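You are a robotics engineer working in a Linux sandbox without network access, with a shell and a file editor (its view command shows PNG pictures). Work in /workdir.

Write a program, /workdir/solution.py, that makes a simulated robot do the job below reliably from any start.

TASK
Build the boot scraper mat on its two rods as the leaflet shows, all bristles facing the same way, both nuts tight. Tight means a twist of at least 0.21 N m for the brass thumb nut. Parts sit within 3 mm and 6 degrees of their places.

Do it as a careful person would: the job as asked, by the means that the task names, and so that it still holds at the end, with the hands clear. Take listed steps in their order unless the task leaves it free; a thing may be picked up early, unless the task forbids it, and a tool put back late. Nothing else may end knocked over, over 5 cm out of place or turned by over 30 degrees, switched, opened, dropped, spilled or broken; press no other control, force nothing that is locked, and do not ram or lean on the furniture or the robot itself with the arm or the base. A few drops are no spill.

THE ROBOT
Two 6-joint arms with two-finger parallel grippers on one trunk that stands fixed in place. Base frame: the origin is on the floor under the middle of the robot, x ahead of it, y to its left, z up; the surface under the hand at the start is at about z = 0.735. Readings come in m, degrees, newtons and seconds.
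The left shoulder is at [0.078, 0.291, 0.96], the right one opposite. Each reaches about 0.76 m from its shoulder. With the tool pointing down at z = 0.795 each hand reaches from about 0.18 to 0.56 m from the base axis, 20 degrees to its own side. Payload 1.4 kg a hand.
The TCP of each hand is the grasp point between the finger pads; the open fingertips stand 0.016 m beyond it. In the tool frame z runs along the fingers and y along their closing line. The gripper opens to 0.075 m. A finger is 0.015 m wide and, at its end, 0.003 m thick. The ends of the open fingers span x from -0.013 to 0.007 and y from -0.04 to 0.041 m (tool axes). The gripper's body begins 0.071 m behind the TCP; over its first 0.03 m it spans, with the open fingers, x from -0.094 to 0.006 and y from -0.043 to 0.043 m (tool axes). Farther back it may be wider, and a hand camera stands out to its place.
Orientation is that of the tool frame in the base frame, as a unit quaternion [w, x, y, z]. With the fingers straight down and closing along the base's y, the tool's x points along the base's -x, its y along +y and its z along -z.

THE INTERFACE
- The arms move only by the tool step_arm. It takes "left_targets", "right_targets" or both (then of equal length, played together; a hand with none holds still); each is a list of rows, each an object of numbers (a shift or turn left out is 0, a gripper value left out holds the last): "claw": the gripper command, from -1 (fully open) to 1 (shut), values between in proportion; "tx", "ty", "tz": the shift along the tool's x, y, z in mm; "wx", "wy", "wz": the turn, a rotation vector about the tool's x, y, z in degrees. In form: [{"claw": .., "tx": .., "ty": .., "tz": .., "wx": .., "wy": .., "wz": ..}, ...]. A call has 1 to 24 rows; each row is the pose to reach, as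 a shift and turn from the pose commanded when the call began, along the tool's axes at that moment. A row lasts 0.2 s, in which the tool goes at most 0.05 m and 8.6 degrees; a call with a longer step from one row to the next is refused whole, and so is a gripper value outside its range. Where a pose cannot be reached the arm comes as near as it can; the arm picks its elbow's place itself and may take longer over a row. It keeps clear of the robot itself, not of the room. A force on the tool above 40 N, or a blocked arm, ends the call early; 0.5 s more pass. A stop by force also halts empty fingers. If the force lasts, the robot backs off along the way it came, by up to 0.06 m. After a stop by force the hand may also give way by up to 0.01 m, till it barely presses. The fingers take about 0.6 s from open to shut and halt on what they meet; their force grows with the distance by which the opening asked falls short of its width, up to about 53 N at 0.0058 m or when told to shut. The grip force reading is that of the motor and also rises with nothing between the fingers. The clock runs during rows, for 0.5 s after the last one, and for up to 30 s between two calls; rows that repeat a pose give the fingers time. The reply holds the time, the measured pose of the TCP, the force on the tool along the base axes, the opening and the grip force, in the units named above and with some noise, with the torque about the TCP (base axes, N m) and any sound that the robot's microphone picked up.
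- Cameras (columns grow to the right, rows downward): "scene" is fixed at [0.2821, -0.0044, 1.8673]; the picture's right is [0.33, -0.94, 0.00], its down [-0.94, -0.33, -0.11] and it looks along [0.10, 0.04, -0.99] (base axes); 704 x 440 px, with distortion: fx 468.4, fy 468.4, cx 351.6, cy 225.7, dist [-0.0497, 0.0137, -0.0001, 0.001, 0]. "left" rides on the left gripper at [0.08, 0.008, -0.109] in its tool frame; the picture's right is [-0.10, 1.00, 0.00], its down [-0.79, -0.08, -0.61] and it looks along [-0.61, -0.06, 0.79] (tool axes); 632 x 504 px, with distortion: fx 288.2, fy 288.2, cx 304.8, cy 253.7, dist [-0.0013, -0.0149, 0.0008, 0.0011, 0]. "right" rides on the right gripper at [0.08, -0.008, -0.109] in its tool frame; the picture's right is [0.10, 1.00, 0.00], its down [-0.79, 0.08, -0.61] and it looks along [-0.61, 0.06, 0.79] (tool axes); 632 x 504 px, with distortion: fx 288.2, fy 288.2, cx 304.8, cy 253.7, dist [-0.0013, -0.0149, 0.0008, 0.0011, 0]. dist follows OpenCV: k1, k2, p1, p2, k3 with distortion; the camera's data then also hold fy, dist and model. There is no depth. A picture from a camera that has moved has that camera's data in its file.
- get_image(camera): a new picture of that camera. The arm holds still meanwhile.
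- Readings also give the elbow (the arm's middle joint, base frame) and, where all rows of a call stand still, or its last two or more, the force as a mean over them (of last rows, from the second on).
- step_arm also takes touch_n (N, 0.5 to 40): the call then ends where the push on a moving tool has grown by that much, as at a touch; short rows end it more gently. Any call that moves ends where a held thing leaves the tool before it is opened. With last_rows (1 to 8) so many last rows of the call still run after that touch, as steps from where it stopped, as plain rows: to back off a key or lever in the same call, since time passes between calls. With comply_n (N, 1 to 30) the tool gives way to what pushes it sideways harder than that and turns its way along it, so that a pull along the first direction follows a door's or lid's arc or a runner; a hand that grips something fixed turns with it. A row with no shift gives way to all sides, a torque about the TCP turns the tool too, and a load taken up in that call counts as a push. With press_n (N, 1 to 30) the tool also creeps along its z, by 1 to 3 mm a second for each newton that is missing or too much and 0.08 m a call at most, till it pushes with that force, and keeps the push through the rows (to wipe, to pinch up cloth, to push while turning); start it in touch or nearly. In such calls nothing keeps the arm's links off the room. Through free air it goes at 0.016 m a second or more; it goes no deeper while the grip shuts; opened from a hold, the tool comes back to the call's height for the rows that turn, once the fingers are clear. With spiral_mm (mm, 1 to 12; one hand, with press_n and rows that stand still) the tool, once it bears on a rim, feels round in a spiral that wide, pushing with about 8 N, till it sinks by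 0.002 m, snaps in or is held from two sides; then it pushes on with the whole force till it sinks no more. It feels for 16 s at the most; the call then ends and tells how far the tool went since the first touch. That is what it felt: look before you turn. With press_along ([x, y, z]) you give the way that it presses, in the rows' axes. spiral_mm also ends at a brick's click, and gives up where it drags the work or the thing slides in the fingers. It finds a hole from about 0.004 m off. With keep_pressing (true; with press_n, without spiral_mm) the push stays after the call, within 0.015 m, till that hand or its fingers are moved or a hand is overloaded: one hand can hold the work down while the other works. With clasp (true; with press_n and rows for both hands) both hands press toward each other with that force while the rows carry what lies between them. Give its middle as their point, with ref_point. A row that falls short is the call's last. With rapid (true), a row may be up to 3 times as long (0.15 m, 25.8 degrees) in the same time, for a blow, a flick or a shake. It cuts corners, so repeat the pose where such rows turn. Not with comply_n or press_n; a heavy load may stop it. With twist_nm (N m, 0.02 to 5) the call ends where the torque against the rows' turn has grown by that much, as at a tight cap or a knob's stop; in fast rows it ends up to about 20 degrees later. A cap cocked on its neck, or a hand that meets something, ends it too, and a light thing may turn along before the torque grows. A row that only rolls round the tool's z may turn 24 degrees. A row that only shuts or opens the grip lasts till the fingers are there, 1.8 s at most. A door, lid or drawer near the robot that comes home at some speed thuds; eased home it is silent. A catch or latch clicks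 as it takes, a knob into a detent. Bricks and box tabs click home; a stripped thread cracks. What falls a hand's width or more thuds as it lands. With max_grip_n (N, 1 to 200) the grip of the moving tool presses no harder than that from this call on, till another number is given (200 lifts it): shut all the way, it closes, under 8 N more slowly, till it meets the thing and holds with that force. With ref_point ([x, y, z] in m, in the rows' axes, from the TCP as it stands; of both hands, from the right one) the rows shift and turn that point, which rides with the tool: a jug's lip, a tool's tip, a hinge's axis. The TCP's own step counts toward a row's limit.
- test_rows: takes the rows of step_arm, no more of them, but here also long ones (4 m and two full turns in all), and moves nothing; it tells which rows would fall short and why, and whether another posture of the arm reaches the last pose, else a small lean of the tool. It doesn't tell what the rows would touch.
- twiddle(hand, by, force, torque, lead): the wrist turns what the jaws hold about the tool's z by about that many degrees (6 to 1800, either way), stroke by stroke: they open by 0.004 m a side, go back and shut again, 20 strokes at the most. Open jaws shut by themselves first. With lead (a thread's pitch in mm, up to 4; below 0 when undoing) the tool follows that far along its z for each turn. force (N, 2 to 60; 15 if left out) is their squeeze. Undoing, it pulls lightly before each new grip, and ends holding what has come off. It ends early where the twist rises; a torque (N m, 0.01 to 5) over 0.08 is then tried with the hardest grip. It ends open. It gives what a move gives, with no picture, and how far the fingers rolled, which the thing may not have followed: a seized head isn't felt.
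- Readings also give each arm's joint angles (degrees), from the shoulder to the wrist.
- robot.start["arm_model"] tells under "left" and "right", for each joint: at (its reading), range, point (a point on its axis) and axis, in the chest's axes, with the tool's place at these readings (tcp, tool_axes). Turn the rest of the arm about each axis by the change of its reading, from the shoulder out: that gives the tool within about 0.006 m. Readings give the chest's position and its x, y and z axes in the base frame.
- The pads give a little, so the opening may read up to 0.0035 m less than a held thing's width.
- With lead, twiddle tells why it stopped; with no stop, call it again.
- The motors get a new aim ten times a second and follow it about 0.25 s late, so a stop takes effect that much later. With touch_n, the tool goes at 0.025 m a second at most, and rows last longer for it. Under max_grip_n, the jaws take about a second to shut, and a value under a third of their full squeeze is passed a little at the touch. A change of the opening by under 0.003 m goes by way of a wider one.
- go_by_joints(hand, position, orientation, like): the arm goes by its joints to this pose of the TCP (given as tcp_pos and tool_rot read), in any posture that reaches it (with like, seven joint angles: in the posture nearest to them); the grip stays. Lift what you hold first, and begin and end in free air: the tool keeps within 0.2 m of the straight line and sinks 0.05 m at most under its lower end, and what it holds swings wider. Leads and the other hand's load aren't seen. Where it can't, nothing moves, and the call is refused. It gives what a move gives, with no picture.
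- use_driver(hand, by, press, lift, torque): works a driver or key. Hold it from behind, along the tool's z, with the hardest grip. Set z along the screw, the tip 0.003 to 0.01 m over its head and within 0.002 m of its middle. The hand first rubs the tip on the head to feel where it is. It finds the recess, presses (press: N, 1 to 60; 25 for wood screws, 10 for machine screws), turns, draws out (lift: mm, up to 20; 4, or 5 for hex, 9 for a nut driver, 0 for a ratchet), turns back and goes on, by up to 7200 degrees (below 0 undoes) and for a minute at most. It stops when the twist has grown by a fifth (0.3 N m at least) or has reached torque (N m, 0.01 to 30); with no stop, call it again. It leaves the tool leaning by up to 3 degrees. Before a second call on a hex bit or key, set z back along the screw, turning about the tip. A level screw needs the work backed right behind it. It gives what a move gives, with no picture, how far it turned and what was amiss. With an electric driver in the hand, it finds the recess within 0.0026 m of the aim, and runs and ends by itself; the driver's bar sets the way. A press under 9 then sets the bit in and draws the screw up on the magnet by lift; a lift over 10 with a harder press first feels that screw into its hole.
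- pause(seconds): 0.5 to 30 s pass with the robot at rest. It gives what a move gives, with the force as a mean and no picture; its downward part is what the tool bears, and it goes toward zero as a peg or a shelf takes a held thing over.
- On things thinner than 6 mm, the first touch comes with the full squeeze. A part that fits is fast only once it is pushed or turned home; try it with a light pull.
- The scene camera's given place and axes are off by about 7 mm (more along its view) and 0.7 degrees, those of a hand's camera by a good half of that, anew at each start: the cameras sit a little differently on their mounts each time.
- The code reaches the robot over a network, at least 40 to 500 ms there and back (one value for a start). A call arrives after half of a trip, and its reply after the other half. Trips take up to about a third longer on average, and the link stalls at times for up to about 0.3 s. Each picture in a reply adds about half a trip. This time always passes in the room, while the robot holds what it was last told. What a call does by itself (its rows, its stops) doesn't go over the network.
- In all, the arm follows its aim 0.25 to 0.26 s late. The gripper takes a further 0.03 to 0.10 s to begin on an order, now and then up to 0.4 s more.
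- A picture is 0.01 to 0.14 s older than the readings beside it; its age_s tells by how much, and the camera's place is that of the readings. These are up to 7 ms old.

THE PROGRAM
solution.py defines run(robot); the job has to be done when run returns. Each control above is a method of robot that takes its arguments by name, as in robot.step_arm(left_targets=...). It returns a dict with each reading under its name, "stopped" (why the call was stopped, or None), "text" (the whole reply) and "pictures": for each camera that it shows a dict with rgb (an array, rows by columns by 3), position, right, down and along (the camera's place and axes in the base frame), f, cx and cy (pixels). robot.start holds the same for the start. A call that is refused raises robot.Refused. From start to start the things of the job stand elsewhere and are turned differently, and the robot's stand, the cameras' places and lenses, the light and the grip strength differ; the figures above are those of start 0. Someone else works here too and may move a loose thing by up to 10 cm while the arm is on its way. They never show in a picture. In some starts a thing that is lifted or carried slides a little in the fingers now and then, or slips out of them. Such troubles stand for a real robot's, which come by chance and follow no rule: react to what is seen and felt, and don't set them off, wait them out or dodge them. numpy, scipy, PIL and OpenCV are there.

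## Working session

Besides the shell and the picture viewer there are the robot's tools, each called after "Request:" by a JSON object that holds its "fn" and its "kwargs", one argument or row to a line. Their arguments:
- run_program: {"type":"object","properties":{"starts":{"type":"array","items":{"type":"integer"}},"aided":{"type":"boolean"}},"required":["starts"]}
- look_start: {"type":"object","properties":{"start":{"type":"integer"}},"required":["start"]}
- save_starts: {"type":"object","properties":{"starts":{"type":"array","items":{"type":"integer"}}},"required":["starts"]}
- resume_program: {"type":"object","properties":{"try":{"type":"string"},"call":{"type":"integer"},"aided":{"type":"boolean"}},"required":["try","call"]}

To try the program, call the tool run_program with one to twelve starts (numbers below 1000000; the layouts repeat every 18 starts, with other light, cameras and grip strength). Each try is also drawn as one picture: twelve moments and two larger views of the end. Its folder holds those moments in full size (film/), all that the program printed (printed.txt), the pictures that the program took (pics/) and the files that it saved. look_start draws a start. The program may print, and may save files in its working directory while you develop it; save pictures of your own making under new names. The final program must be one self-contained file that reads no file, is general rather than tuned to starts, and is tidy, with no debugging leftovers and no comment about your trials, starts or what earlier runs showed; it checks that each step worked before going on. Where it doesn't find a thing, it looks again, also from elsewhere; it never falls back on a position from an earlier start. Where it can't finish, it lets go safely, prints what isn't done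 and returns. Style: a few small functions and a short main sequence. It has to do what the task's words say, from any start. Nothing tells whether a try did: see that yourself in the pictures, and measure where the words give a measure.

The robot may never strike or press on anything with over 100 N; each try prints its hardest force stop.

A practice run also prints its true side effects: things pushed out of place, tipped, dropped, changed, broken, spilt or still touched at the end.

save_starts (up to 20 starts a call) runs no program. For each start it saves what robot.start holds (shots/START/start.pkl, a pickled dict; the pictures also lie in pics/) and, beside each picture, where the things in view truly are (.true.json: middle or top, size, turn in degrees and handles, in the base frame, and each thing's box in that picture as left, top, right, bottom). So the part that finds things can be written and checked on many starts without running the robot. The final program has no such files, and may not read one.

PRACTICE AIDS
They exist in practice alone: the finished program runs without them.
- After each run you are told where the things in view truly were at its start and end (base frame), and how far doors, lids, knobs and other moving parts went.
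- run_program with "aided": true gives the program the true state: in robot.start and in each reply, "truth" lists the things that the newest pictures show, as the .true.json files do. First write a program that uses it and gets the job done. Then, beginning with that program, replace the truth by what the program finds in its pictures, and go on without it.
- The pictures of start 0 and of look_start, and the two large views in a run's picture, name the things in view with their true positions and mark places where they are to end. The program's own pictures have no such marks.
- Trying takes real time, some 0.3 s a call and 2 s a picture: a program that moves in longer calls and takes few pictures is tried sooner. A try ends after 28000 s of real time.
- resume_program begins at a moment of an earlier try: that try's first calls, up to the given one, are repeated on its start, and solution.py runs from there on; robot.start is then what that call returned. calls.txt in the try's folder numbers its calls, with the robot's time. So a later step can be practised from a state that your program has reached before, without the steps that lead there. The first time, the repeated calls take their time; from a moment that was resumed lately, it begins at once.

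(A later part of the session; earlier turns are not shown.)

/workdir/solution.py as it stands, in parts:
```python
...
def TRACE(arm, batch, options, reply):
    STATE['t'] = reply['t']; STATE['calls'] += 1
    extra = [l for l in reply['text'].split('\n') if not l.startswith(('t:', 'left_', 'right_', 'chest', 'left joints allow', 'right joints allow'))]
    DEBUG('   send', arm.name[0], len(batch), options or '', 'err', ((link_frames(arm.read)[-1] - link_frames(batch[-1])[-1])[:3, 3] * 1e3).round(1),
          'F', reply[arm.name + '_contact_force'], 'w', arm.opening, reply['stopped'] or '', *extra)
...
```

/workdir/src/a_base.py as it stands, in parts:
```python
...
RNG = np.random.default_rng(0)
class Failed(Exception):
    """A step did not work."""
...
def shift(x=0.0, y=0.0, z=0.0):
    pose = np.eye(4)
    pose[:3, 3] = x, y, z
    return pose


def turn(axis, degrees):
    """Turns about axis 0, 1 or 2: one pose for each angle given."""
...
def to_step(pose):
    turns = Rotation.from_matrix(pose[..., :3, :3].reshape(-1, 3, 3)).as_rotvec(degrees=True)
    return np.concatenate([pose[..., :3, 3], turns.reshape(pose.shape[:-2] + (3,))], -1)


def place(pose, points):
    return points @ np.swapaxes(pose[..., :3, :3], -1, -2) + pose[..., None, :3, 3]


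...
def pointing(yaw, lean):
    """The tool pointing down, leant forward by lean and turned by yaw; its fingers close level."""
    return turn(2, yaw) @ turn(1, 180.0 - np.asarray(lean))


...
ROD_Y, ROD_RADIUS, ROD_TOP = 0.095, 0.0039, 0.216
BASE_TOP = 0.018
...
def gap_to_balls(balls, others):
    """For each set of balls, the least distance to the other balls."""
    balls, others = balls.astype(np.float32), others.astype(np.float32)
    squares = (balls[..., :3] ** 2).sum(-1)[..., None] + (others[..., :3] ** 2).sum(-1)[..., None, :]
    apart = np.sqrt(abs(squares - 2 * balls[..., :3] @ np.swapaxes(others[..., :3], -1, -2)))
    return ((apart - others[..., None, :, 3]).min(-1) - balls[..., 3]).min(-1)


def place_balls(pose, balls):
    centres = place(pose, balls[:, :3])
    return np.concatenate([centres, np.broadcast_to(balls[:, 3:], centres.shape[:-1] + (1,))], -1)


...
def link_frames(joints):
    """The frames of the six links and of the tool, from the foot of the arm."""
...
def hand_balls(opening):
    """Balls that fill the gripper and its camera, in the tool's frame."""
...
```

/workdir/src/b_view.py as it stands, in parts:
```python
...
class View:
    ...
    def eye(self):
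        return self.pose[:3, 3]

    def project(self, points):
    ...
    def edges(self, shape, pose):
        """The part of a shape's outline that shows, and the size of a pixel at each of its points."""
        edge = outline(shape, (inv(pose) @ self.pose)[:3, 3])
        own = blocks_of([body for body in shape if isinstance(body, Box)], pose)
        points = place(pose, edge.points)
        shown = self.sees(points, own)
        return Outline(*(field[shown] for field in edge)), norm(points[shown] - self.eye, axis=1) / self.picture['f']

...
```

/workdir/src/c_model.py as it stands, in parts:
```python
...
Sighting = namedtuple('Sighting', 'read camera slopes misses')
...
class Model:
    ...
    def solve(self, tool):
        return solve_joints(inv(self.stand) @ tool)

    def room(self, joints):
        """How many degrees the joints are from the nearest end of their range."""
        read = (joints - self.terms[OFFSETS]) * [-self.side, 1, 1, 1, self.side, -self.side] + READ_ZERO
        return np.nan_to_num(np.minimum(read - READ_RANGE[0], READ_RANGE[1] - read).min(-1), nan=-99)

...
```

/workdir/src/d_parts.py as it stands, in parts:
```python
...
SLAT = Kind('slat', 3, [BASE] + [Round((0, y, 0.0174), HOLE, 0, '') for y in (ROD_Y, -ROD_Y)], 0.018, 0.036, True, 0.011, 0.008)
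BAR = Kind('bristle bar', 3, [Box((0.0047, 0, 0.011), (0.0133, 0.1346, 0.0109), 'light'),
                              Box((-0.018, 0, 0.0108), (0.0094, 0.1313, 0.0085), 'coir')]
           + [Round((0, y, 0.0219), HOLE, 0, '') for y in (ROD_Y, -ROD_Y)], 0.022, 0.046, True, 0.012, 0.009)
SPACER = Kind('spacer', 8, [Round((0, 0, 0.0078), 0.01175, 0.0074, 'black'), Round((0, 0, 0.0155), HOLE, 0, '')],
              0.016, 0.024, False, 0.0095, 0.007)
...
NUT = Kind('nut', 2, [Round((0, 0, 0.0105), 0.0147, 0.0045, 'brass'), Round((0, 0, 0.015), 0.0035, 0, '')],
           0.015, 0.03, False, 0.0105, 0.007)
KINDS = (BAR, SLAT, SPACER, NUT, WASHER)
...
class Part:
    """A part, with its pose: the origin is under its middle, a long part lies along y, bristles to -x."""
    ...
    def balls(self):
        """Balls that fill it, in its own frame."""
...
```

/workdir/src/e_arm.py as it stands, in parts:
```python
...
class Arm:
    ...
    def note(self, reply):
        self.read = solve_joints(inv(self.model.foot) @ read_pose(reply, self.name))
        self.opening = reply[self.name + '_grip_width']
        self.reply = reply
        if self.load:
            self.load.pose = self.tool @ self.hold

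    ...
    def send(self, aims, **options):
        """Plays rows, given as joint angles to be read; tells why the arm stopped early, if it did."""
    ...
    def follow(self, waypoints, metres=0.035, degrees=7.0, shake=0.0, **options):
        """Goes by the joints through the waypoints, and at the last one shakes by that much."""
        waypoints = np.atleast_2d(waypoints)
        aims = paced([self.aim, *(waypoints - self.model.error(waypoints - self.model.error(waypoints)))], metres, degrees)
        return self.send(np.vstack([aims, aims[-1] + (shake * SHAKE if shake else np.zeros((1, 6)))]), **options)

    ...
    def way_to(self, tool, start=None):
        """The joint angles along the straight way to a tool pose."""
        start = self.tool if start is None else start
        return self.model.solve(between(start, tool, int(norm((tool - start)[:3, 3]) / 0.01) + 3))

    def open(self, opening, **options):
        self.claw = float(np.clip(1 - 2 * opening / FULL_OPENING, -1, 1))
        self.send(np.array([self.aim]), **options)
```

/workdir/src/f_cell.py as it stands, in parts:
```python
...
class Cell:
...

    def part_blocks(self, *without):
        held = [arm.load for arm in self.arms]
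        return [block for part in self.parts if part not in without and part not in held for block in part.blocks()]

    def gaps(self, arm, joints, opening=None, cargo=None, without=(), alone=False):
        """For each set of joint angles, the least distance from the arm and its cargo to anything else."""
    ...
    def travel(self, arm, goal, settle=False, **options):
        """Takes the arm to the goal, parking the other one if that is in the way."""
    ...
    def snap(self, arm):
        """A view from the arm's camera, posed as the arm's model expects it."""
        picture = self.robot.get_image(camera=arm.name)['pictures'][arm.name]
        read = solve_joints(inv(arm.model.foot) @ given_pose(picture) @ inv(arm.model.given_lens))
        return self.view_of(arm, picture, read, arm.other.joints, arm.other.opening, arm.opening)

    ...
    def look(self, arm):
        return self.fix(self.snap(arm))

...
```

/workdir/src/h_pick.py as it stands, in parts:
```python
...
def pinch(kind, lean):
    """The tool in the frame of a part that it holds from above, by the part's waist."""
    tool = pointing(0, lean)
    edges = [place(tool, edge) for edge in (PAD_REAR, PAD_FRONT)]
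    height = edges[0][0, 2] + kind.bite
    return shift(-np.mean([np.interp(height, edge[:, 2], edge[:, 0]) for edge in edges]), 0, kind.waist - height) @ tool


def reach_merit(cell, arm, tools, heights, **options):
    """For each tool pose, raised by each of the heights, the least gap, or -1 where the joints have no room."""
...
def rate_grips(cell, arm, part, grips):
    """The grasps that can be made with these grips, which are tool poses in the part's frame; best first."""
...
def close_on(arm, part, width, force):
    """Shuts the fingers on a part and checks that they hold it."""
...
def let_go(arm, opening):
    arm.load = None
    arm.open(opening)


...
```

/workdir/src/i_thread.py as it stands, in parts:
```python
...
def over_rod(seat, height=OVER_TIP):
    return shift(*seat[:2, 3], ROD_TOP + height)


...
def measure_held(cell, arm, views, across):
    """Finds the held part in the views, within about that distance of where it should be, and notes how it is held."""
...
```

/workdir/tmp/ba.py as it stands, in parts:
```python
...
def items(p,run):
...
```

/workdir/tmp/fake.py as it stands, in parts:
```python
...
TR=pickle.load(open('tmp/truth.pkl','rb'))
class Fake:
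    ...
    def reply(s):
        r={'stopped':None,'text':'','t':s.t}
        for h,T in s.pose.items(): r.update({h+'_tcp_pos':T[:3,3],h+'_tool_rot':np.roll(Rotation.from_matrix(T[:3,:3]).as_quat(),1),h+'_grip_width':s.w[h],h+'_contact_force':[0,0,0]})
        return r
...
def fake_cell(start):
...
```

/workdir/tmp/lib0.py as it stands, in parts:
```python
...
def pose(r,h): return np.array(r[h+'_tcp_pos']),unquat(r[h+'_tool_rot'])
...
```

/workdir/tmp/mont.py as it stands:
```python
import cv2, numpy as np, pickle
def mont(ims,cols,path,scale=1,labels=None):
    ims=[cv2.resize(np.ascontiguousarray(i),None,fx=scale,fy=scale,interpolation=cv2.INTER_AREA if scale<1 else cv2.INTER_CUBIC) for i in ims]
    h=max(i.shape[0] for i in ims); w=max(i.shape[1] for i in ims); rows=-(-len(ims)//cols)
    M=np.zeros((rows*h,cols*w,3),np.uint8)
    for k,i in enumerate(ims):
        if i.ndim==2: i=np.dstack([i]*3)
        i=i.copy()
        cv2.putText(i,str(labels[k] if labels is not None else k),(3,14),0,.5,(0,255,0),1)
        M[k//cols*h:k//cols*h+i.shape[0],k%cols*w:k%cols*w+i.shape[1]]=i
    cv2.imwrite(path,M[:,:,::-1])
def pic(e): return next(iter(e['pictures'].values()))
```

```bash
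cd /workdir && cat tmp/x2.py tmp/dev.py tmp/fake.py tmp/mk.sh tmp/sh.py tmp/t2.py; ls runs/007_start0 | head -80; nproc; free -g
```

```text
def save_state(cell, name='state'):
    DUMP(name, dict(models=[arm.model.__dict__ | {'sightings': [tuple(s) for s in arm.model.sightings]} for arm in cell.arms],
                    arms=[(a.white, a.aim, a.claw, a.hold, cell.parts.index(a.load) if a.load else None) for a in cell.arms],
                    parts=[(p.kind.name, p.pose, p.placed) for p in cell.parts]))


def try_spacer(cell, y, z):
    seat = shift(0, y, z)
    arm = cell.arms[y < 0]
    grasps = [g for p in cell.parts if p.kind is SPACER and not p.placed for g in rate_grips(cell, arm, p, round_grips(SPACER, [38]))[:1]]
    grasp = max(grasps, key=lambda g: g.merit)
    DEBUG('grasp', grasp.merit, grasp.part.pose[:3, 3], grasp.opening)
    cell.park(arm.other)
    pick(cell, grasp)
    part = grasp.part
    tools = over_rod(seat) @ turn(2, np.arange(-180, 180, 5)) @ inv(arm.hold)
    merits = reach_merit(cell, arm, tools, (0.01, 0), cargo=np.zeros((0, 4)))
    joints = arm.model.solve(tools)
    best = np.nanargmax(np.where(merits > 0.004, -abs(joints[:, 4]), -999))
    cell.travel(arm, arm.model.solve(shift(z=0.015) @ tools[best]))
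    arm.settle(joints[best])
    watch_threading(cell, arm, seat)
    goal = line_up(cell, arm, seat)
    dip(arm, OVER_TIP + 0.012)
    DEBUG('after dip', (to_step(inv(goal) @ part.pose) * [1e3, 1e3, 1e3, 1, 1, 1]).round(1))
    measure_held(cell, arm, [cell.look(arm), cell.look(arm.other)], 0.003)
    DEBUG('seen', (to_step(inv(goal) @ part.pose) * [1e3, 1e3, 1e3, 1, 1, 1]).round(1))
    if part.pose[2, 3] > ROD_TOP - 0.004:
        print('not on'); arm.follow(arm.way_to(shift(z=0.03) @ arm.tool)); put_down(cell, arm, shift(-0.13, 0.05) @ turn(2, heading(part.pose))); return
    low = shift(z=-0.06) @ goal @ inv(arm.hold)
    arm.follow(arm.way_to(low), metres=0.012)
    let_go(arm, 0.045)
    part.pose, part.placed = seat, True
    back = shift(*(-0.05 * unit(low[:3, 2] * [1, 1, 0]))) @ low
    arm.follow(arm.way_to(back), metres=0.015)
    print('on')


def run(robot):
    cell = Cell(robot)
    views = calibrate(cell)
    DUMP('survey', [(v.picture, v.pose, v.white, v.balls, v.blocks) for v in views])
    take_stock(cell, views)
    save_state(cell)
    print([sum(p.kind is k for p in cell.parts) for k in KINDS], [(a.model.fixture @ to_pose(a.model.terms[STAND]))[:3, 3] for a in cell.arms])
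    for k in range(4):
        try_spacer(cell, ROD_Y * (-1) ** k, 0.018 + 0.016 * (k // 2))
import sys,pickle,time,glob; sys.path.insert(0,'/workdir/tmp')
from mont import mont,pic
for _f in sorted(glob.glob('/workdir/src/[a-y]*.py')): exec(compile(open(_f).read(),_f,'exec'))
np.set_printoptions(suppress=True,linewidth=180,precision=4)
def draw(view,items,scale=1,crop=None,flip=False):
    im=cv2.resize(view.picture['rgb'],None,fx=scale,fy=scale,interpolation=cv2.INTER_CUBIC)
    for shape,pose in items:
        e,_=view.edges(shape,pose)
        for u,v in (view.project(place(pose,e.points))+.5)*scale-.5: cv2.circle(im,(int(round(u*16)),int(round(v*16))),10 if scale<3 else 16,(0,255,0),-1,cv2.LINE_AA,4)
    if crop is not None:
        u,v=(view.project(np.array(crop[0]))*scale).astype(int); r=int(crop[1]*scale); u=int(np.clip(u,0,im.shape[1])); v=int(np.clip(v,0,im.shape[0])); im=np.pad(im,((r,r),(r,r),(0,0)))[v:v+2*r,u:u+2*r]
    return im[::-1,::-1] if flip else im
from dev import *
TR=pickle.load(open('tmp/truth.pkl','rb'))
class Fake:
    """kinematic stand-in: the arm is where it is told"""
    def __init__(s,start):
        s.start=pickle.load(open(f'shots/{start}/start.pkl','rb')); s.pose={h:read_pose(s.start,h) for h in('left','right')}; s.w={'left':.075,'right':.075}; s.t=0; s.n=0; s.held={'left':0,'right':0}
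    def reply(s):
        r={'stopped':None,'text':'','t':s.t}
        for h,T in s.pose.items(): r.update({h+'_tcp_pos':T[:3,3],h+'_tool_rot':np.roll(Rotation.from_matrix(T[:3,:3]).as_quat(),1),h+'_grip_width':s.w[h],h+'_contact_force':[0,0,0]})
        return r
    def step_arm(s,**k):
        for h in s.pose:
            rows=k.get(h+'_targets')
            if rows:
                assert len(rows)<=24
                P=to_pose([[0]*6]+[[r[x]/(1e3 if x[0]=='t' else 1) for x in ROW_KEYS] for r in rows]); d=to_step(inv(P[:-1])@P[1:])
                assert norm(d[:,:3],axis=1).max()<.05 and norm(d[:,3:],axis=1).max()<8.6,d
                s.pose[h]=s.pose[h]@P[-1]; s.w[h]=max(.0375*(1-rows[-1]['claw']),s.held[h]); s.t+=.2*len(rows)+.6; s.n+=1
        return s.reply()
def fake_cell(start):
    robot=Fake(start); cell=Cell(robot); x0,y0,ts=TR[start]
    for a in cell.arms: a.model.fixture=shift(x0,y0,.747)
    K={'bar':BAR,'slat':SLAT,'spacer':SPACER,'washer':WASHER}
    for t in ts:
        k=K[t['name'].split()[-1]]; T=shift(t['centre'][0]-x0,t['centre'][1]-y0)@turn(2,t['yaw']+90)@shift(.005*(k is BAR))
        cell.parts.append(Part(k,resting(k,T)))
    return cell
#!/bin/bash
cd /workdir; cat src/[a-y]*.py "$@" > solution.py && python3 -m py_compile solution.py && wc -l solution.py
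import sys,cv2,glob; sys.path.insert(0,'/workdir/tmp')
from mont import *
cols,scale=int(sys.argv[1]),float(sys.argv[2]); F=sys.argv[3:]
mont([cv2.imread(f)[:,:,::-1] for f in F],cols,'/workdir/tmp/a.png',scale,[f.split('/')[-1] for f in F])
from fake import *
import dev; dev.TRACE=lambda *a:None
for s in (0,5,7,17):
    cell=fake_cell(s); cell.parts=[]
    def look(arm):
        arm.model.sightings.append(Sighting(arm.read,0,0,0)); c=arm.tool@arm.model.mount
        print('   ',arm.name,tg,'eye',c[:3,3].round(2),'elev %.0f'%np.degrees(np.arcsin(unit(c[:3,3]-tg)[2])),arm.joints.round(),'t %.0f'%cell.robot.t); return 0
    cell.look=look; t=time.time()
    for arm in cell.arms: arm.follow(arm.joints+[0,-10,0,0,0,0])
    print(s,[cell.gaps(a,a.joints[None]) for a in cell.arms])
    for arm in cell.arms:
        cell.park(arm.other)
        for tg in survey_targets(arm.model.side):
            if not cell.look_down(arm,tg): print('none',tg)
    print(time.time()-t)
calls.txt
debug.txt
film
film.png
pics
printed.txt
solution.py
state.pkl
survey.pkl
v001_first.jpg
v002_first.jpg
v003_fix.jpg
v004_fix.jpg
v005_fix.jpg
v006_fix.jpg
v007_fix.jpg
v008_fix.jpg
v009_fix.jpg
v010_fix.jpg
v011_fix.jpg
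v012_fix.jpg
v013_fix.jpg
v014_fix.jpg
v015_fix.jpg
v016_fix.jpg
v017_fix.jpg
v018_fix.jpg
v019_fix.jpg
v020_fix.jpg
v021_fix.jpg
v022_fix.jpg
v023_fix.jpg
v024_fix.jpg
v025_fix.jpg
v026_fix.jpg
v027_fix.jpg
v028_fix.jpg
v029_fix.jpg
v030_lying.jpg
v031_fix.jpg
v032_fix.jpg
v033_held.jpg
v034_fix.jpg
v035_fix.jpg
v036_held.jpg
v037_fix.jpg
v038_fix.jpg
v039_held.jpg
v040_fix.jpg
v041_lying.jpg
v042_fix.jpg
v043_fix.jpg
v044_held.jpg
v045_fix.jpg
v046_fix.jpg
v047_held.jpg
v048_fix.jpg
v049_fix.jpg
v050_held.jpg
v051_fix.jpg
v052_fix.jpg
v053_held.jpg
v054_fix.jpg
v055_lying.jpg
v056_fix.jpg
v057_fix.jpg
v058_held.jpg
v059_fix.jpg
v060_fix.jpg
v061_held.jpg
v062_fix.jpg
v063_fix.jpg
v064_held.jpg
v065_fix.jpg
v066_fix.jpg
v067_held.jpg
v068_fix.jpg
v069_fix.jpg
v070_held.jpg
v071_fix.jpg
2
               total        used        free      shared  buff/cache   available
Mem:               3           0           3           0           0           3
Swap:              0           0           0
```

View /workdir/start0/pics/000_scene.png

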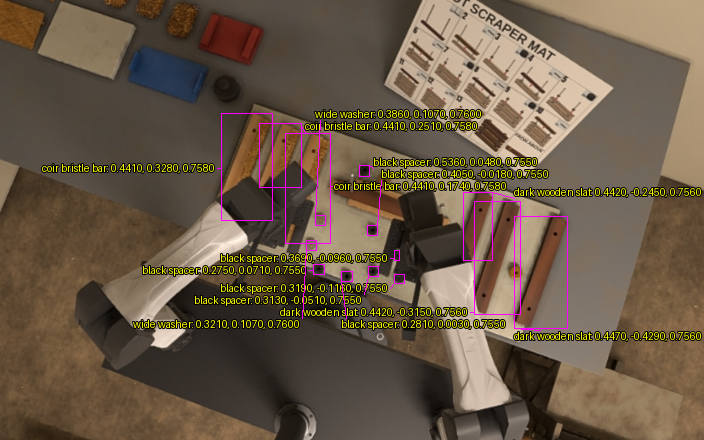

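```bash
cd /workdir && head -12 runs/007_start0/calls.txt | cut -c1-200; tail -3 runs/007_start0/calls.txt | cut -c1-200; grep -n "" runs/007_start0/debug.txt | sed -n '100,175p' | cut -c1-210
```

```text
1 1.3 s step_arm
2 2.8 s step_arm
3 4.0 s step_arm
4 4.3 s get_image
5 6.9 s step_arm
6 7.2 s get_image
7 10.2 s step_arm
8 10.5 s get_image
9 15.3 s step_arm
10 18.6 s step_arm
11 18.9 s get_image
12 21.9 s step_arm
145 355.0 s step_arm
146 356.3 s step_arm
147 358.9 s step_arm
100:[21 71s r118] spacer 0.65 0.67 0.97 True [-107.2  -61.     0.3    0.5   -0.4    0. ]
101:[21 71s r118] spacer 0.62 0.66 0.93 True [-157.2  -81.1    0.5    0.2   -0.2    0. ]
102:[21 71s r118] spacer 0.41 0.47 0.87 True [-198.2 -225.5    0.9    0.3    0.1   -0. ]
103:[21 71s r118] spacer 0.07 0.27 0.24 True [-357.9 -400.9  -12.3    0.     0.1    0. ]
104:[21 71s r118] spacer 0.03 0.2 0.16 True [-358.7  405.4  -11.9   -0.1    0.1    0. ]
105:[21 71s r118] spacer 0.02 0.16 0.11 True [-356.4  508.2  -11.9   -0.    -0.    -0. ]
106:[21 71s r118] spacer 0.0 0.01 0.31 True [-357.5  578.7  -11.9    0.     0.     0. ]
107:[21 71s r119] nut 0.75 0.84 0.89 True [50.3 29.9  0.7  0.2 -0.3 -0. ]
108:[21 71s r119] nut 0.49 0.6 0.81 True [ -53.8 -336.1    0.2    0.1   -0.1   -0. ]
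109:[21 71s r119] nut 0.15 0.35 0.44 True [ -88.2 -676.9  -12.2   -0.    -0.     0. ]
110:[21 71s r119] nut 0.15 0.4 0.39 True [-215.5 -708.3  -11.5    0.1    0.1    0. ]
111:[21 71s r119] nut 0.13 0.29 0.44 True [-140.9 -685.6  -12.     0.     0.     0. ]
112:[21 71s r119] nut 0.12 0.3 0.41 True [-175.  -693.2  -11.9    0.     0.     0. ]
113:[21 71s r120] washer 0.69 0.8 0.86 True [-155.2  143.    11.8   -0.2   -0.3   -0. ]
114:[21 71s r120] washer 0.27 0.71 0.38 True [-84.9 148.3   1.1  -0.    0.   -0. ]
115:[21 71s r120] grasp 0.007858690705782233 [-0.1572 -0.0811  0.0005] 0.041999999999999996
116:[22 88s r131]    send r 24  err [-0.3 -0.8 -0.6] F [-0.4, 0.0, 0.1] w 0.0748 
117:[23 89s r133]    send r 1  err [-0.3 -0.7 -0.6] F [0.7, 0.8, 0.3] w 0.0748 
118:[24 90s r134]    send l 1  err [0.3 0.3 1.4] F [0.3, 0.5, 0.3] w 0.0417 
119:[25 96s r140]    send l 24  err [-0.8  3.8  3. ] F [-1.3, 1.1, -0.5] w 0.0417 
120:[26 98s r142]    send l 4  err [2.2 3.1 3.4] F [0.1, 0.6, -0.1] w 0.0417 
121:[27 103s r146]    send l 20  err [0.5 0.7 1.1] F [-1.0, -0.3, 0.0] w 0.0417 
122:[27 103s r149] fix left 0.35 [-1.7  1.   0.1  0.3  0.2 -0.1]
123:[27 103s r149]    show v029_fix.jpg
124:[27 103s r149] lying spacer 0.51 0.48 [-2.3 -1.3 -0.1 -0.2  0.2 -0. ]
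125:[27 103s r149]    show v030_lying.jpg
126:[28 108s r154]    send l 19  err [-1.   0.2 -1.7] F [-0.9, 0.5, 1.1] w 0.0417 
127:[28 108s r154] at grasp [ 0.6 -0.8  1.8  0.  -0.2 -0.2] dz -1.8
128:[29 110s r157]    send l 1 {'max_grip_n': 200} err [ 0.8 -1.  -0. ] F [0.1, -0.3, 0.0] w 0.0217 
129:[29 110s r157] closed spacer 0.0217 53.2
130:[30 113s r163]    send l 11  err [ -1.8   1.8 -10. ] F [1.3, -0.6, -1.2] w 0.0217 
131:[31 118s r169]    send l 18  err [-1.1 -1.3 -7.3] F [1.4, -1.1, -0.1] w 0.0217 
132:[32 121s r174]    send l 14  err [-0.2 -0.  -2.5] F [0.5, 0.1, 0.3] w 0.0217 
133:[32 121s r174] watch right 160 139 0.5 [-0.07 -0.16 -0.01] [ 46.  11.  48. -37.  12. -74.]
134:[33 127s r183]    send r 24  err [ 3.1 -0.5  6.5] F [-0.3, 0.6, 0.6] w 0.0748 
135:[34 128s r185]    send r 1  err [ 3.1 -0.5  6.5] F [0.6, 0.1, 0.3] w 0.0748 
136:[34 128s r187] fix left 0.87 [ 1.3  1.2  2.3 -0.3 -0.1 -0.1]
137:[34 128s r187]    show v031_fix.jpg
138:[34 128s r190] fix right 0.83 [-2.1  2.1 -1.   0.2  0.3  0.2]
139:[34 128s r190]    show v032_fix.jpg
140:[34 128s r190] held spacer 0.67 0.64 [-1.5  0.3 -0.4 -4.   0.9 -0. ] sd [0.2 0.2 0.1 0.9 1.1 0. ] tilt [-3.8 -0.5]
141:[34 128s r190]    show v033_held.jpg
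142:[34 128s r190] rods 0.72 [ 0.1  0.2 -0.  -0.   0.  -0. ]
143:[34 128s r190] offset 1.7 [-1.5  0.8 -2.9 -3.7  0.8  0. ]
144:[35 133s r196]    send l 14  err [-0.   0.6  0.1] F [-1.1, 0.3, 0.1] w 0.0217 
145:[35 133s r196]    by readings 0.5
146:[35 133s r198] fix left 0.87 [ 0.6  0.   1.1 -0.2 -0.  -0. ]
147:[35 133s r198]    show v034_fix.jpg
148:[35 133s r201] fix right 0.8 [-1.7  1.6 -0.8  0.1  0.2  0.1]
149:[35 133s r201]    show v035_fix.jpg
150:[35 133s r201] held spacer 0.7 0.68 [-0.  -0.1  0.4 -0.2  0.1 -0. ] sd [0.2 0.2 0.1 0.6 0.7 0. ] tilt [-0.3  0.1]
151:[35 133s r201]    show v036_held.jpg
152:[35 133s r201] rods 0.64 [ 0.1  0.2 -0.  -0.   0.  -0. ]
153:[35 133s r201] offset 0.6 [ 0.4 -0.4  0.5 -0.3  0.2  0. ]
154:[36 137s r204]    send l 8  err [-0.4  0.3  4.8] F [0.6, -0.9, -0.3] w 0.0217 
155:[36 137s r204] after dip [  0.6  -0.3 -22.    1.5  -2.   -0. ]
156:[36 137s r206] fix left 0.93 [ 0.3 -0.1  0.2 -0.1  0.1  0. ]
157:[36 137s r206]    show v037_fix.jpg
158:[36 137s r208] fix right 0.85 [-1.4  1.1 -0.3  0.1  0.1  0.1]
159:[36 137s r208]    show v038_fix.jpg
160:[36 137s r208] held spacer 0.74 0.79 [-0.3  0.1  0.2  1.6  0.7  0. ] sd [0.2 0.2 0.1 0.8 0.6 0. ] tilt [ 3.4 -0.1]
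161:[36 137s r209]    show v039_held.jpg
162:[36 137s r209] seen [  0.3  -0.2 -21.8   3.1  -1.3   0. ]
163:[37 141s r214]    send l 7  err [ 2.4 -0.4  0.2] F [-0.8, 1.4, 0.6] w 0.0217 
164:[38 142s r216]    send l 1  err [ 7.   6.1 -1.2] F [1.8, 0.4, 0.4] w 0.0449 
165:[39 145s r222]    send l 9  err [ 5.2  1.7 -1.9] F [1.7, -0.5, -0.1] w 0.0451  heard: thud
166:[39 145s r222] grasp 0.007852200611207217 [-0.1633 -0.016   0.0004] 0.041999999999999996
167:[40 149s r226]    send l 14  err [ 0.3  3.2 -2.1] F [-0.1, -0.5, -0.4] w 0.0451 
168:[41 150s r228]    send r 1  err [-0.8  0.2  1.6] F [-0.2, -0.6, -0.6] w 0.0421 
169:[42 153s r231]    send r 11  err [-1.  -0.5 -5.3] F [-0.2, 0.3, -0.8] w 0.0421 
170:[43 158s r236]    send r 19  err [-2.  -1.8 -1.3] F [-0.7, -0.5, -0.2] w 0.0421 
171:[43 158s r238] fix right 0.77 [ 0.1  0.8  0.5  0.  -0.   0.1]
172:[43 158s r238]    show v040_fix.jpg
173:[43 158s r238] lying spacer 0.93 1.0 [-1.   0.4 -0.2  0.1  0.  -0. ]
174:[43 158s r238]    show v041_lying.jpg
175:[44 163s r243]    send r 19  err [3.1 1.5 1.1] F [1.0, -0.5, 0.6] w 0.0421 
```

```bash
cd /workdir && cat > tmp/t3.py <<'E'
from fake import *
import dev; dev.TRACE=lambda *a:None
for s in (0,1,2,3,4,5,6,7,10,12,13,15,17):
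    cell=fake_cell(s); cell.unseen=[]; cell.parts=[]
    out=[]
    for arm in cell.arms:
        # direct long grip
        best=-99
        for y in np.arange(-.12,.121,.03):
            for f in (90,-90):
                for lean in range(-45,46,5):
                    T=shift(0,y,ROD_TOP+.011+.008)@pointing(f,lean)
                    r=arm.model.room(arm.model.solve(T))
                    if r>best: best,arg=r,(round(y,2),f,lean)
        # horizontal grip: lowest height
        lows=[]
        for roll in (90,-90):
          for y in (-.04,0,.04):
            for yaw in range(-60,61,10):
                zs=np.arange(.25,.02,-.005)
                T=np.array([shift(-.005,y,z)@pointing(yaw,90)@turn(2,roll) for z in zs])
                J=arm.model.solve(T); ok=(arm.model.room(J)>4); ok[ok]=cell.gaps(arm,J[ok],opening=.03,alone=True)>.004 if ok.any() else ok[ok]
                n=np.argmin(np.r_[ok,False])
                if n>5: lows.append((round(zs[n-1],3),roll,y,yaw))
        # nut stroke range
        rng=[]
        for y in (ROD_Y,-ROD_Y):
            r=[]
            for lean in (25,35,45,60,75):
                yaws=np.arange(-180,180,3); J=arm.model.solve(shift(0,y,ROD_TOP)@turn(2,yaws)@pinch(NUT,lean)); r.append(int((arm.model.room(J)>5).sum()*3))
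            rng.append(r)
        out.append((round(best),arg,min(lows) if lows else None,rng))
    print(s,np.round(TR[s][:2],2)); [print('    ',o) for o in out]
E
python3 tmp/t3.py
```

```text
0 [ 0.48 -0.04]
     (29, (0.03, -90, 45), (0.05, -90, -0.04, 10), [[117, 135, 147, 147, 147], [0, 0, 66, 108, 129]])
     (29, (0.06, 90, 45), (0.055, -90, 0.04, -10), [[0, 78, 111, 132, 141], [138, 150, 150, 150, 147]])
1 [0.48 0.02]
     (29, (-0.03, -90, 45), (0.05, 90, -0.04, 0), [[135, 147, 150, 150, 147], [0, 54, 99, 126, 138]])
     (29, (0.0, 90, 45), (0.05, -90, 0, 0), [[0, 0, 81, 117, 132], [126, 141, 147, 150, 147]])
2 [ 0.53 -0.04]
     (17, (0.12, 90, -45), (0.05, -90, -0.04, 0), [[33, 108, 129, 141, 147], [0, 0, 0, 87, 114]])
     (18, (-0.06, -90, -45), (0.05, 90, 0.04, -30), [[0, 0, 78, 114, 132], [102, 129, 138, 144, 147]])
3 [ 0.58 -0.04]
     (-99, (-0.06, -90, -45), (0.05, -90, -0.04, 0), [[0, 42, 96, 123, 138], [0, 0, 0, 54, 93]])
     (-99, (-0.06, -90, -45), (0.05, -90, -0.04, 0), [[0, 0, 0, 90, 117], [0, 87, 117, 135, 141]])
4 [ 0.48 -0.08]
     (29, (0.06, -90, 45), (0.05, -90, -0.04, 0), [[84, 123, 138, 144, 144], [0, 0, 0, 87, 114]])
     (29, (0.09, 90, 45), (0.065, -90, 0.04, -20), [[54, 114, 132, 141, 144], [150, 156, 156, 153, 147]])
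5 [ 0.48 -0.18]
     (17, (0.12, -90, 45), (0.05, -90, -0.04, 0), [[0, 39, 96, 123, 138], [0, 0, 0, 0, 57]])
     (25, (0.12, 90, 45), (0.15, -90, -0.04, -40), [[129, 141, 147, 150, 147], [159, 159, 159, 153, 147]])
6 [ 0.53 -0.08]
     (9, (0.12, 90, -40), (0.05, -90, -0.04, 0), [[0, 78, 111, 132, 141], [0, 0, 0, 57, 96]])
     (17, (0.0, -90, -45), (0.055, -90, 0.04, -10), [[0, 60, 102, 126, 138], [117, 135, 144, 147, 147]])
7 [ 0.38 -0.08]
     (47, (0.03, -90, 45), (0.175, -90, -0.04, -40), [[153, 156, 156, 153, 147], [0, 21, 93, 120, 135]])
     (47, (0.12, 90, 45), (0.185, -90, 0, -20), [[144, 153, 153, 153, 147], [183, 174, 165, 153, 141]])
10 [ 0.43 -0.04]
     (39, (0.0, -90, 45), (0.05, 90, -0.04, -10), [[147, 153, 153, 153, 147], [0, 54, 102, 126, 138]])
     (39, (0.09, 90, 45), (0.06, -90, 0.04, -10), [[69, 117, 135, 141, 147], [162, 162, 159, 153, 147]])
12 [ 0.43 -0.14]
     (39, (0.09, -90, 45), (0.05, -90, -0.04, 0), [[96, 126, 138, 144, 147], [0, 0, 0, 78, 108]])
     (37, (0.12, 90, 45), (0.155, -90, 0.04, -20), [[141, 150, 153, 153, 147], [174, 168, 162, 156, 144]])
13 [ 0.43 -0.08]
     (39, (0.03, -90, 45), (0.05, -90, -0.04, 10), [[129, 141, 147, 150, 147], [0, 0, 60, 108, 126]])
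     (39, (0.12, 90, 45), (0.095, -90, 0.04, -20), [[120, 138, 144, 150, 147], [171, 165, 162, 153, 147]])
15 [ 0.53 -0.18]
     (-4, (0.12, 90, -40), (0.05, -90, -0.04, 0), [[0, 0, 54, 102, 126], [0, 0, 0, 0, 0]])
     (18, (0.09, -90, -45), (0.085, -90, -0.04, -40), [[75, 120, 135, 141, 147], [129, 141, 147, 150, 147]])
17 [0.58 0.02]
     (-99, (0.09, -90, -45), (0.05, -90, -0.04, 0), [[0, 78, 111, 132, 141], [0, 0, 0, 81, 111]])
     (-99, (0.09, -90, -45), (0.05, -90, -0.04, 0), [[0, 0, 0, 66, 102], [0, 60, 102, 126, 138]])
```

```bash
cd /workdir && cat > src/a_debug.py <<'E'


import pickle, time, os
np.set_printoptions(suppress=True, linewidth=220, precision=4, legacy='1.25')
LOGF = open('debug.txt', 'w') if __name__ != 'dev' else None
SENDS = open('sends.pkl', 'wb') if __name__ != 'dev' else None
STATE = dict(t=0, n=0, calls=0, t0=time.time())
MM = np.array([1e3, 1e3, 1e3, 1, 1, 1])
def STEP(pose): return (to_step(pose) * MM).round(1)
def DEBUG(*a):
    if LOGF is not None or STATE.get('loud'): print('[%d %.0fs c%.0f]' % (STATE['calls'], STATE['t'], time.process_time()), *a, file=LOGF, flush=True)
def TRACE(arm, batch, options, reply):
    if LOGF is None: return
    STATE['t'] = reply['t']
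    extra = [l for l in reply['text'].split('\n') if not l.startswith(('t:', 'left_', 'right_', 'chest', 'left joints allow', 'right joints allow'))]
    DEBUG('   send', arm.name[0], len(batch), options or '', 'err', ((link_frames(arm.read)[-1] - link_frames(batch[-1])[-1])[:3, 3] * 1e3).round(1),
          'F', reply[arm.name + '_contact_force'], 'M', reply[arm.name + '_moment'], 'w', arm.opening, reply['stopped'] or '', *extra)
    pickle.dump((STATE['calls'], arm.name, np.array(batch), arm.read, arm.joints, options, {k: v for k, v in reply.items() if k not in ('pictures', 'truth')}, arm.load and arm.load.kind.name), SENDS); SENDS.flush()
def SHOW(tag, views, shape, pose, zoom=None):
    if LOGF is None: return
    STATE['n'] += 1; ims = []
    for view in views:
        k = 1.5 if zoom is None else 4
        im = cv2.resize(view.picture['rgb'], None, fx=k, fy=k, interpolation=cv2.INTER_CUBIC)
        for u, v in (view.project(place(pose, view.edges(shape, pose)[0].points)) + .5) * k - .5:
            cv2.circle(im, (int(round(u * 16)), int(round(v * 16))), 14 if zoom is None or zoom < .1 else 30, (0, 255, 0), -1, cv2.LINE_AA, 4)
        if zoom is not None:
            u, v = np.clip(view.project(pose[:3, 3]) * k, 0, im.shape[1::-1]).astype(int); r = int(np.clip(zoom * k * 288 / norm(view.eye - pose[:3, 3]), 20, 1200))
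            im = cv2.warpAffine(im, np.array([[1., 0, r - u], [0, 1, r - v]]), (2 * r, 2 * r))
            im = cv2.resize(im, (600, 600), interpolation=cv2.INTER_AREA)
        ims.append(im[::-1, ::-1, ::-1])
    name = 'v%03d_%d_%s.jpg' % (STATE['n'], STATE['calls'], tag); cv2.imwrite(name, np.hstack(ims)); DEBUG('   show', name)
def DUMP(name, data):
    if LOGF is not None: pickle.dump(data, open(name + '.pkl', 'wb'))
def VIEWS(tag, views, *more):
    DUMP('w%d_%s' % (STATE['calls'], tag), ([(v.picture, v.pose, v.white, v.balls, v.blocks) for v in views], *more))
class COUNTED:
    def __init__(self, robot): self.robot, self.start, self.Refused = robot, robot.start, robot.Refused
    def __getattr__(self, name):
        def call(**k):
            STATE['calls'] += 1
            return getattr(self.robot, name)(**k)
        return call
def CHECKPOINT(cell, tag=''):
    if LOGF is None: return
    cell.arms[0].send(np.array([cell.arms[0].aim]))
    DEBUG('CHECKPOINT', STATE['calls'], tag)
    DUMP('state%d' % STATE['calls'], dict(calls=STATE['calls'], cell={k: v for k, v in cell.__dict__.items() if k not in ('robot', 'parts', 'arms')},
        models=[arm.model.__dict__ | {'sightings': [tuple(s) for s in arm.model.sightings]} for arm in cell.arms],
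        arms=[{k: v for k, v in a.__dict__.items() if k not in ('robot', 'model', 'other', 'load', 'reply')} for a in cell.arms],
        loads=[cell.parts.index(a.load) if a.load else None for a in cell.arms],
        parts=[p.__dict__ | {'kind': p.kind.name} for p in cell.parts]))
def RESTORE(robot, path):
    state = pickle.load(open(path, 'rb')); now = robot.start
    robot.start = pickle.load(open('/workdir/shots/0/start.pkl', 'rb'))
    cell = Cell(robot); robot.start = now
    cell.__dict__.update(state['cell']); STATE['calls'] = state['calls']
    for p in state['parts']:
        part = Part(next(k for k in KINDS if k.name == p['kind']), p['pose']); part.__dict__.update({k: v for k, v in p.items() if k != 'kind'}); cell.parts.append(part)
    for arm, model, data, load in zip(cell.arms, state['models'], state['arms'], state['loads']):
        arm.model.__dict__.update(model); arm.model.sightings = [Sighting(*s) for s in model['sightings']]
        arm.__dict__.update(data); arm.load = None if load is None else cell.parts[load]
        if LOGF is not None: arm.note(now)
    return cell
E
cat > src/j_long.py <<'E'


# ---------------------------------------------------------------- long parts: from above into a level hand

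BACK = shift(z=-0.055)
NOTHING = np.zeros((0, 4))


def top_grips(kind):
    """Tool poses for taking a long part from above, beside its middle."""
    return np.array([shift(0.018 - kind.width / 2, y) @ turn(2, yaw) @ pinch(kind, lean)
                     for y in (-0.075, -0.05, 0.05, 0.075) for yaw in (90, -90) for lean in (0, 15, 30)])


def side_grips(kind):
    """Tool poses for holding a long part from the front, one finger on top and one below."""
    return np.array([shift(0.002, y, kind.height / 2) @ pointing(yaw, 90) @ turn(2, roll) @ shift(z=-0.011)
                     for y in (-0.035, -0.02, 0.02, 0.035) for yaw in range(-50, 51, 10) for roll in (90, -90)])


def lowest_heights(cell, arm, tools, seat, opening):
    """For tools that hold a part on its seat: how near to it each can come down from over the rods, or infinity."""
    heights, going = np.full(len(tools), np.inf), np.arange(len(tools))
    top = ROD_TOP - seat[2, 3]
    for height in np.r_[top + 0.035, top + 0.015, np.arange(0, top - 0.008, 0.004)[::-1]]:
        if len(going):
            merits = reach_merit(cell, arm, tools[going], [height], opening=opening, cargo=NOTHING)
            going = going[merits > 0.002]
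            heights[going] = height if height < top else np.inf
    return heights


def meeting_pose(cell, giver, part, top, side):
    """Where a long part can pass from a grip from above to the other hand's grip from the front, or None."""
    taker, count = giver.other, 3000
    poses = turn(2, RNG.uniform(-180, 180, count)) @ turn(1, RNG.uniform(-20, 40, count)) @ turn(0, RNG.uniform(-20, 20, count))
    poses[:, :3, 3] = RNG.uniform((-0.2, -0.25, 0.07), (-0.05, 0.25, 0.3), (count, 3))
    ways = [(arm, [arm.model.solve(poses @ grip @ step) for step in (np.eye(4), BACK)]) for arm, grip in ((giver, top), (taker, side))]
    room = np.min([arm.model.room(joints) for arm, way in ways for joints in way], axis=0)
    merits = np.minimum(room, 20) / 200 - poses[:, 2, 3] + 0.3 * poses[:, 2, 2]
    best = [k for k in np.argsort(-merits) if room[k] > 8][:150]
    for (arm, way), cargo in zip(ways, (place_balls(inv(top), part.balls()), NOTHING)):
        for joints, load in zip(way, (cargo, NOTHING)):
            if len(best):
                best = np.array(best)[cell.gaps(arm, joints[best], 0.06, load, [part], alone=True) > 0.02]
    for k in best:
        if gap_to_balls(*(np.vstack(arm.balls(way[0][k], 0.06)) for arm, way in ways)) > 0.028:
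            return poses[k]
    return None


def plan_long(cell, kind, seat):
    """A grasp from above of a long part, the other hand's grip, and where the two meet."""
    sides = side_grips(kind)
    choices = []
    for arm in cell.arms:
        heights = lowest_heights(cell, arm.other, seat @ sides, seat, kind.height + 0.008)
        swivel = abs(arm.other.model.solve(over_rod(seat) @ sides)[:, 4])
        costs = heights + 0.0002 * swivel + 0.0002 * abs(np.degrees(np.arcsin(sides[:, 1, 2])))
        grasps = [grasp for part in cell.loose(kind) for grasp in rate_grips(cell, arm, part, top_grips(kind))[:12]]
        for grasp, k, flip in product(grasps, np.argsort(costs)[:10], (0,) if kind is BAR else (0, 180)):
            top = turn(2, flip) @ grasp.grip
            apart = top[1, 3] - sides[k][1, 3]
            if np.isfinite(heights[k]) and abs(apart) > 0.06 and gap_to_balls(
                    *(place_balls(grip, hand_balls(0.06)) for grip in (top, sides[k]))) > 0.03:
                choices.append((costs[k] - 8 * grasp.merit + 0.3 * abs(top[1, 3]), grasp, flip, sides[k]))
    for _, grasp, flip, side in sorted(choices, key=lambda choice: choice[0])[:40]:
        meeting = meeting_pose(cell, grasp.arm, grasp.part, turn(2, flip) @ grasp.grip, side)
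        if meeting is not None:
            grasp.part.pose = grasp.part.pose @ turn(2, flip)
            return grasp._replace(grip=turn(2, flip) @ grasp.grip), side, meeting
    raise Failed(f'no {kind.name} can be brought to the rods')


def hand_over(cell, giver, side, meeting):
    """Passes the long part to the other hand."""
    taker, part = giver.other, giver.load
    cell.travel(giver, giver.model.solve(meeting @ inv(giver.hold)))
    taker.open(0.06)
    cell.travel(taker, taker.model.solve(part.pose @ side @ BACK), settle=True)
    measure_held(cell, giver, [cell.look(giver), cell.look(taker)], 0.005)
    stopped = taker.follow(taker.way_to(part.pose @ side), metres=0.01, shake=0.6)
    DEBUG('at side', STEP(inv(part.pose @ side) @ taker.tool))
    if stopped or not close_on(taker, part, part.kind.height, 200):
        raise Failed('the other hand did not get hold of the part')
    let_go(giver, part.kind.width + 0.025)
    giver.follow(giver.way_to(giver.tool @ BACK), metres=0.015)
E
python3 - <<'E'
import re
p='/workdir/src/f_cell.py'; s=open(p).read()
s=s.replace('''    def part_blocks(self''','''    def loose(self, kind):
        return [part for part in self.parts if part.kind is kind and not part.placed]

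    def part_blocks(self''')
open(p,'w').write(s)
E
cat > tmp/t4.py <<'E'
from fake import *
import dev
for s in map(int,sys.argv[1:]):
    cell=fake_cell(s); cell.unseen=[]
    z=BASE_TOP; print('layout',s,np.round(TR[s][:2],2))
    for kind in (BAR,SPACER,SLAT,SPACER,BAR,SPACER,SLAT,SPACER,BAR,SLAT):
        if kind.long:
            t=time.time(); seat=shift(z=z)
            try: g,side,meet=plan_long(cell,kind,seat)
            except Failed as e: print('  FAIL',e); p=cell.loose(kind)[0]
            else:
                p=g.part; h=lowest_heights(cell,g.arm.other,(seat@side)[None],seat,kind.height+.008)
                print('  ',kind.name[:4],g.arm.name,'merit %.4f'%g.merit,'top y %.3f'%g.grip[1,3],'side y %.3f yaw %.0f'%(side[1,3],np.degrees(np.arcsin(side[1,2]))),'drop',h,'meet',STEP(meet),'%.1fs'%(time.time()-t))
            p.pose=seat; p.placed=True
        else:
            for y in (ROD_Y,-ROD_Y): p=cell.loose(kind)[0]; p.pose=shift(0,y,z); p.placed=True
        z+=kind.height
E
python3 tmp/t4.py 0 7 17 5
```

```text
layout 0 [ 0.48 -0.04]
   bris left merit 0.0078 top y -0.047 side y 0.022 yaw -10 drop [0.032] meet [-113.1  246.9  162.1   -9.2    5.7  101. ] 0.6s
   slat right merit 0.0079 top y 0.045 side y -0.033 yaw -10 drop [0.] meet [ -77.8 -225.2   87.     3.    11.8  -69.6] 0.7s
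   bris left merit 0.0078 top y -0.047 side y 0.035 yaw 0 drop [0.] meet [-174.2 -137.8   76.9  -32.8    5.6  114.3] 0.4s
   slat right merit 0.0079 top y 0.045 side y -0.033 yaw -10 drop [0.] meet [-111.5 -224.9  124.    -1.    21.9  -73.5] 0.5s
   bris left merit 0.0078 top y -0.047 side y 0.031 yaw 20 drop [0.] meet [-129.2  243.2  117.9  -16.7   23.7   61.1] 0.2s
   slat right merit 0.0015 top y -0.047 side y 0.035 yaw 0 drop [0.016] meet [-175.5   97.5  229.1   43.3   18.4 -103.4] 0.2s
layout 7 [ 0.38 -0.08]
   bris left merit 0.0078 top y -0.047 side y 0.022 yaw -10 drop [0.16] meet [-85.6 161.9 210.2  -4.2  14.4  89.7] 0.4s
  FAIL no slat can be brought to the rods
   bris left merit 0.0078 top y -0.047 side y 0.022 yaw -10 drop [0.088] meet [-155.   201.5  186.3  -15.    30.2  101.4] 0.3s
  FAIL no slat can be brought to the rods
  FAIL no bristle bar can be brought to the rods
   slat right merit 0.0078 top y -0.047 side y 0.035 yaw 0 drop [0.016] meet [-132.4  -54.1  237.1   34.9    8.4 -121.2] 0.2s
layout 17 [0.58 0.02]
   bris left merit 0.0078 top y -0.047 side y 0.031 yaw 20 drop [0.032] meet [-157.   227.8   84.4   -4.3   -2.2   90.2] 0.7s
   slat right merit 0.0080 top y 0.045 side y -0.033 yaw -10 drop [0.] meet [ -77.4 -246.    83.4   18.8   17.3  -31.9] 0.9s
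   bris left merit 0.0079 top y 0.055 side y -0.020 yaw 0 drop [0.] meet [-89.6  77.3  88.  -12.2  10.9   6.9] 0.6s
   slat right merit 0.0077 top y -0.047 side y 0.020 yaw 0 drop [0.] meet [ -85.  -226.8  141.8   13.8   -6.2   -9.7] 0.6s
  FAIL no bristle bar can be brought to the rods
   slat right merit 0.0079 top y -0.055 side y 0.041 yaw -30 drop [0.016] meet [-158.6 -206.8   79.7    7.9    3.1  -49.8] 0.2s
layout 5 [ 0.48 -0.18]
   bris left merit 0.0078 top y -0.047 side y 0.025 yaw -30 drop [0.116] meet [-61.  239.   72.4  -7.5  27.6  83. ] 0.7s
   slat right merit 0.0078 top y -0.047 side y 0.041 yaw -30 drop [0.] meet [-67.8 -52.3 220.8  15.2 -11.6 -17.9] 0.7s
   bris left merit 0.0078 top y -0.047 side y 0.025 yaw -30 drop [0.044] meet [-136.7  207.7   94.2   -1.3   26.5  109.1] 0.5s
   slat right merit 0.0078 top y -0.047 side y 0.041 yaw -30 drop [0.] meet [-52.4 -72.6 177.1  17.5  -9.1 -23. ] 0.5s
   bris left merit 0.0078 top y -0.047 side y 0.024 yaw -20 drop [0.016] meet [-113.3  235.5   72.2  -15.8   33.3   94.1] 0.3s
   slat right merit 0.0078 top y -0.047 side y 0.041 yaw -30 drop [0.016] meet [-139.7 -162.3  208.5   17.9  -10.3  -23.3] 0.2s
```

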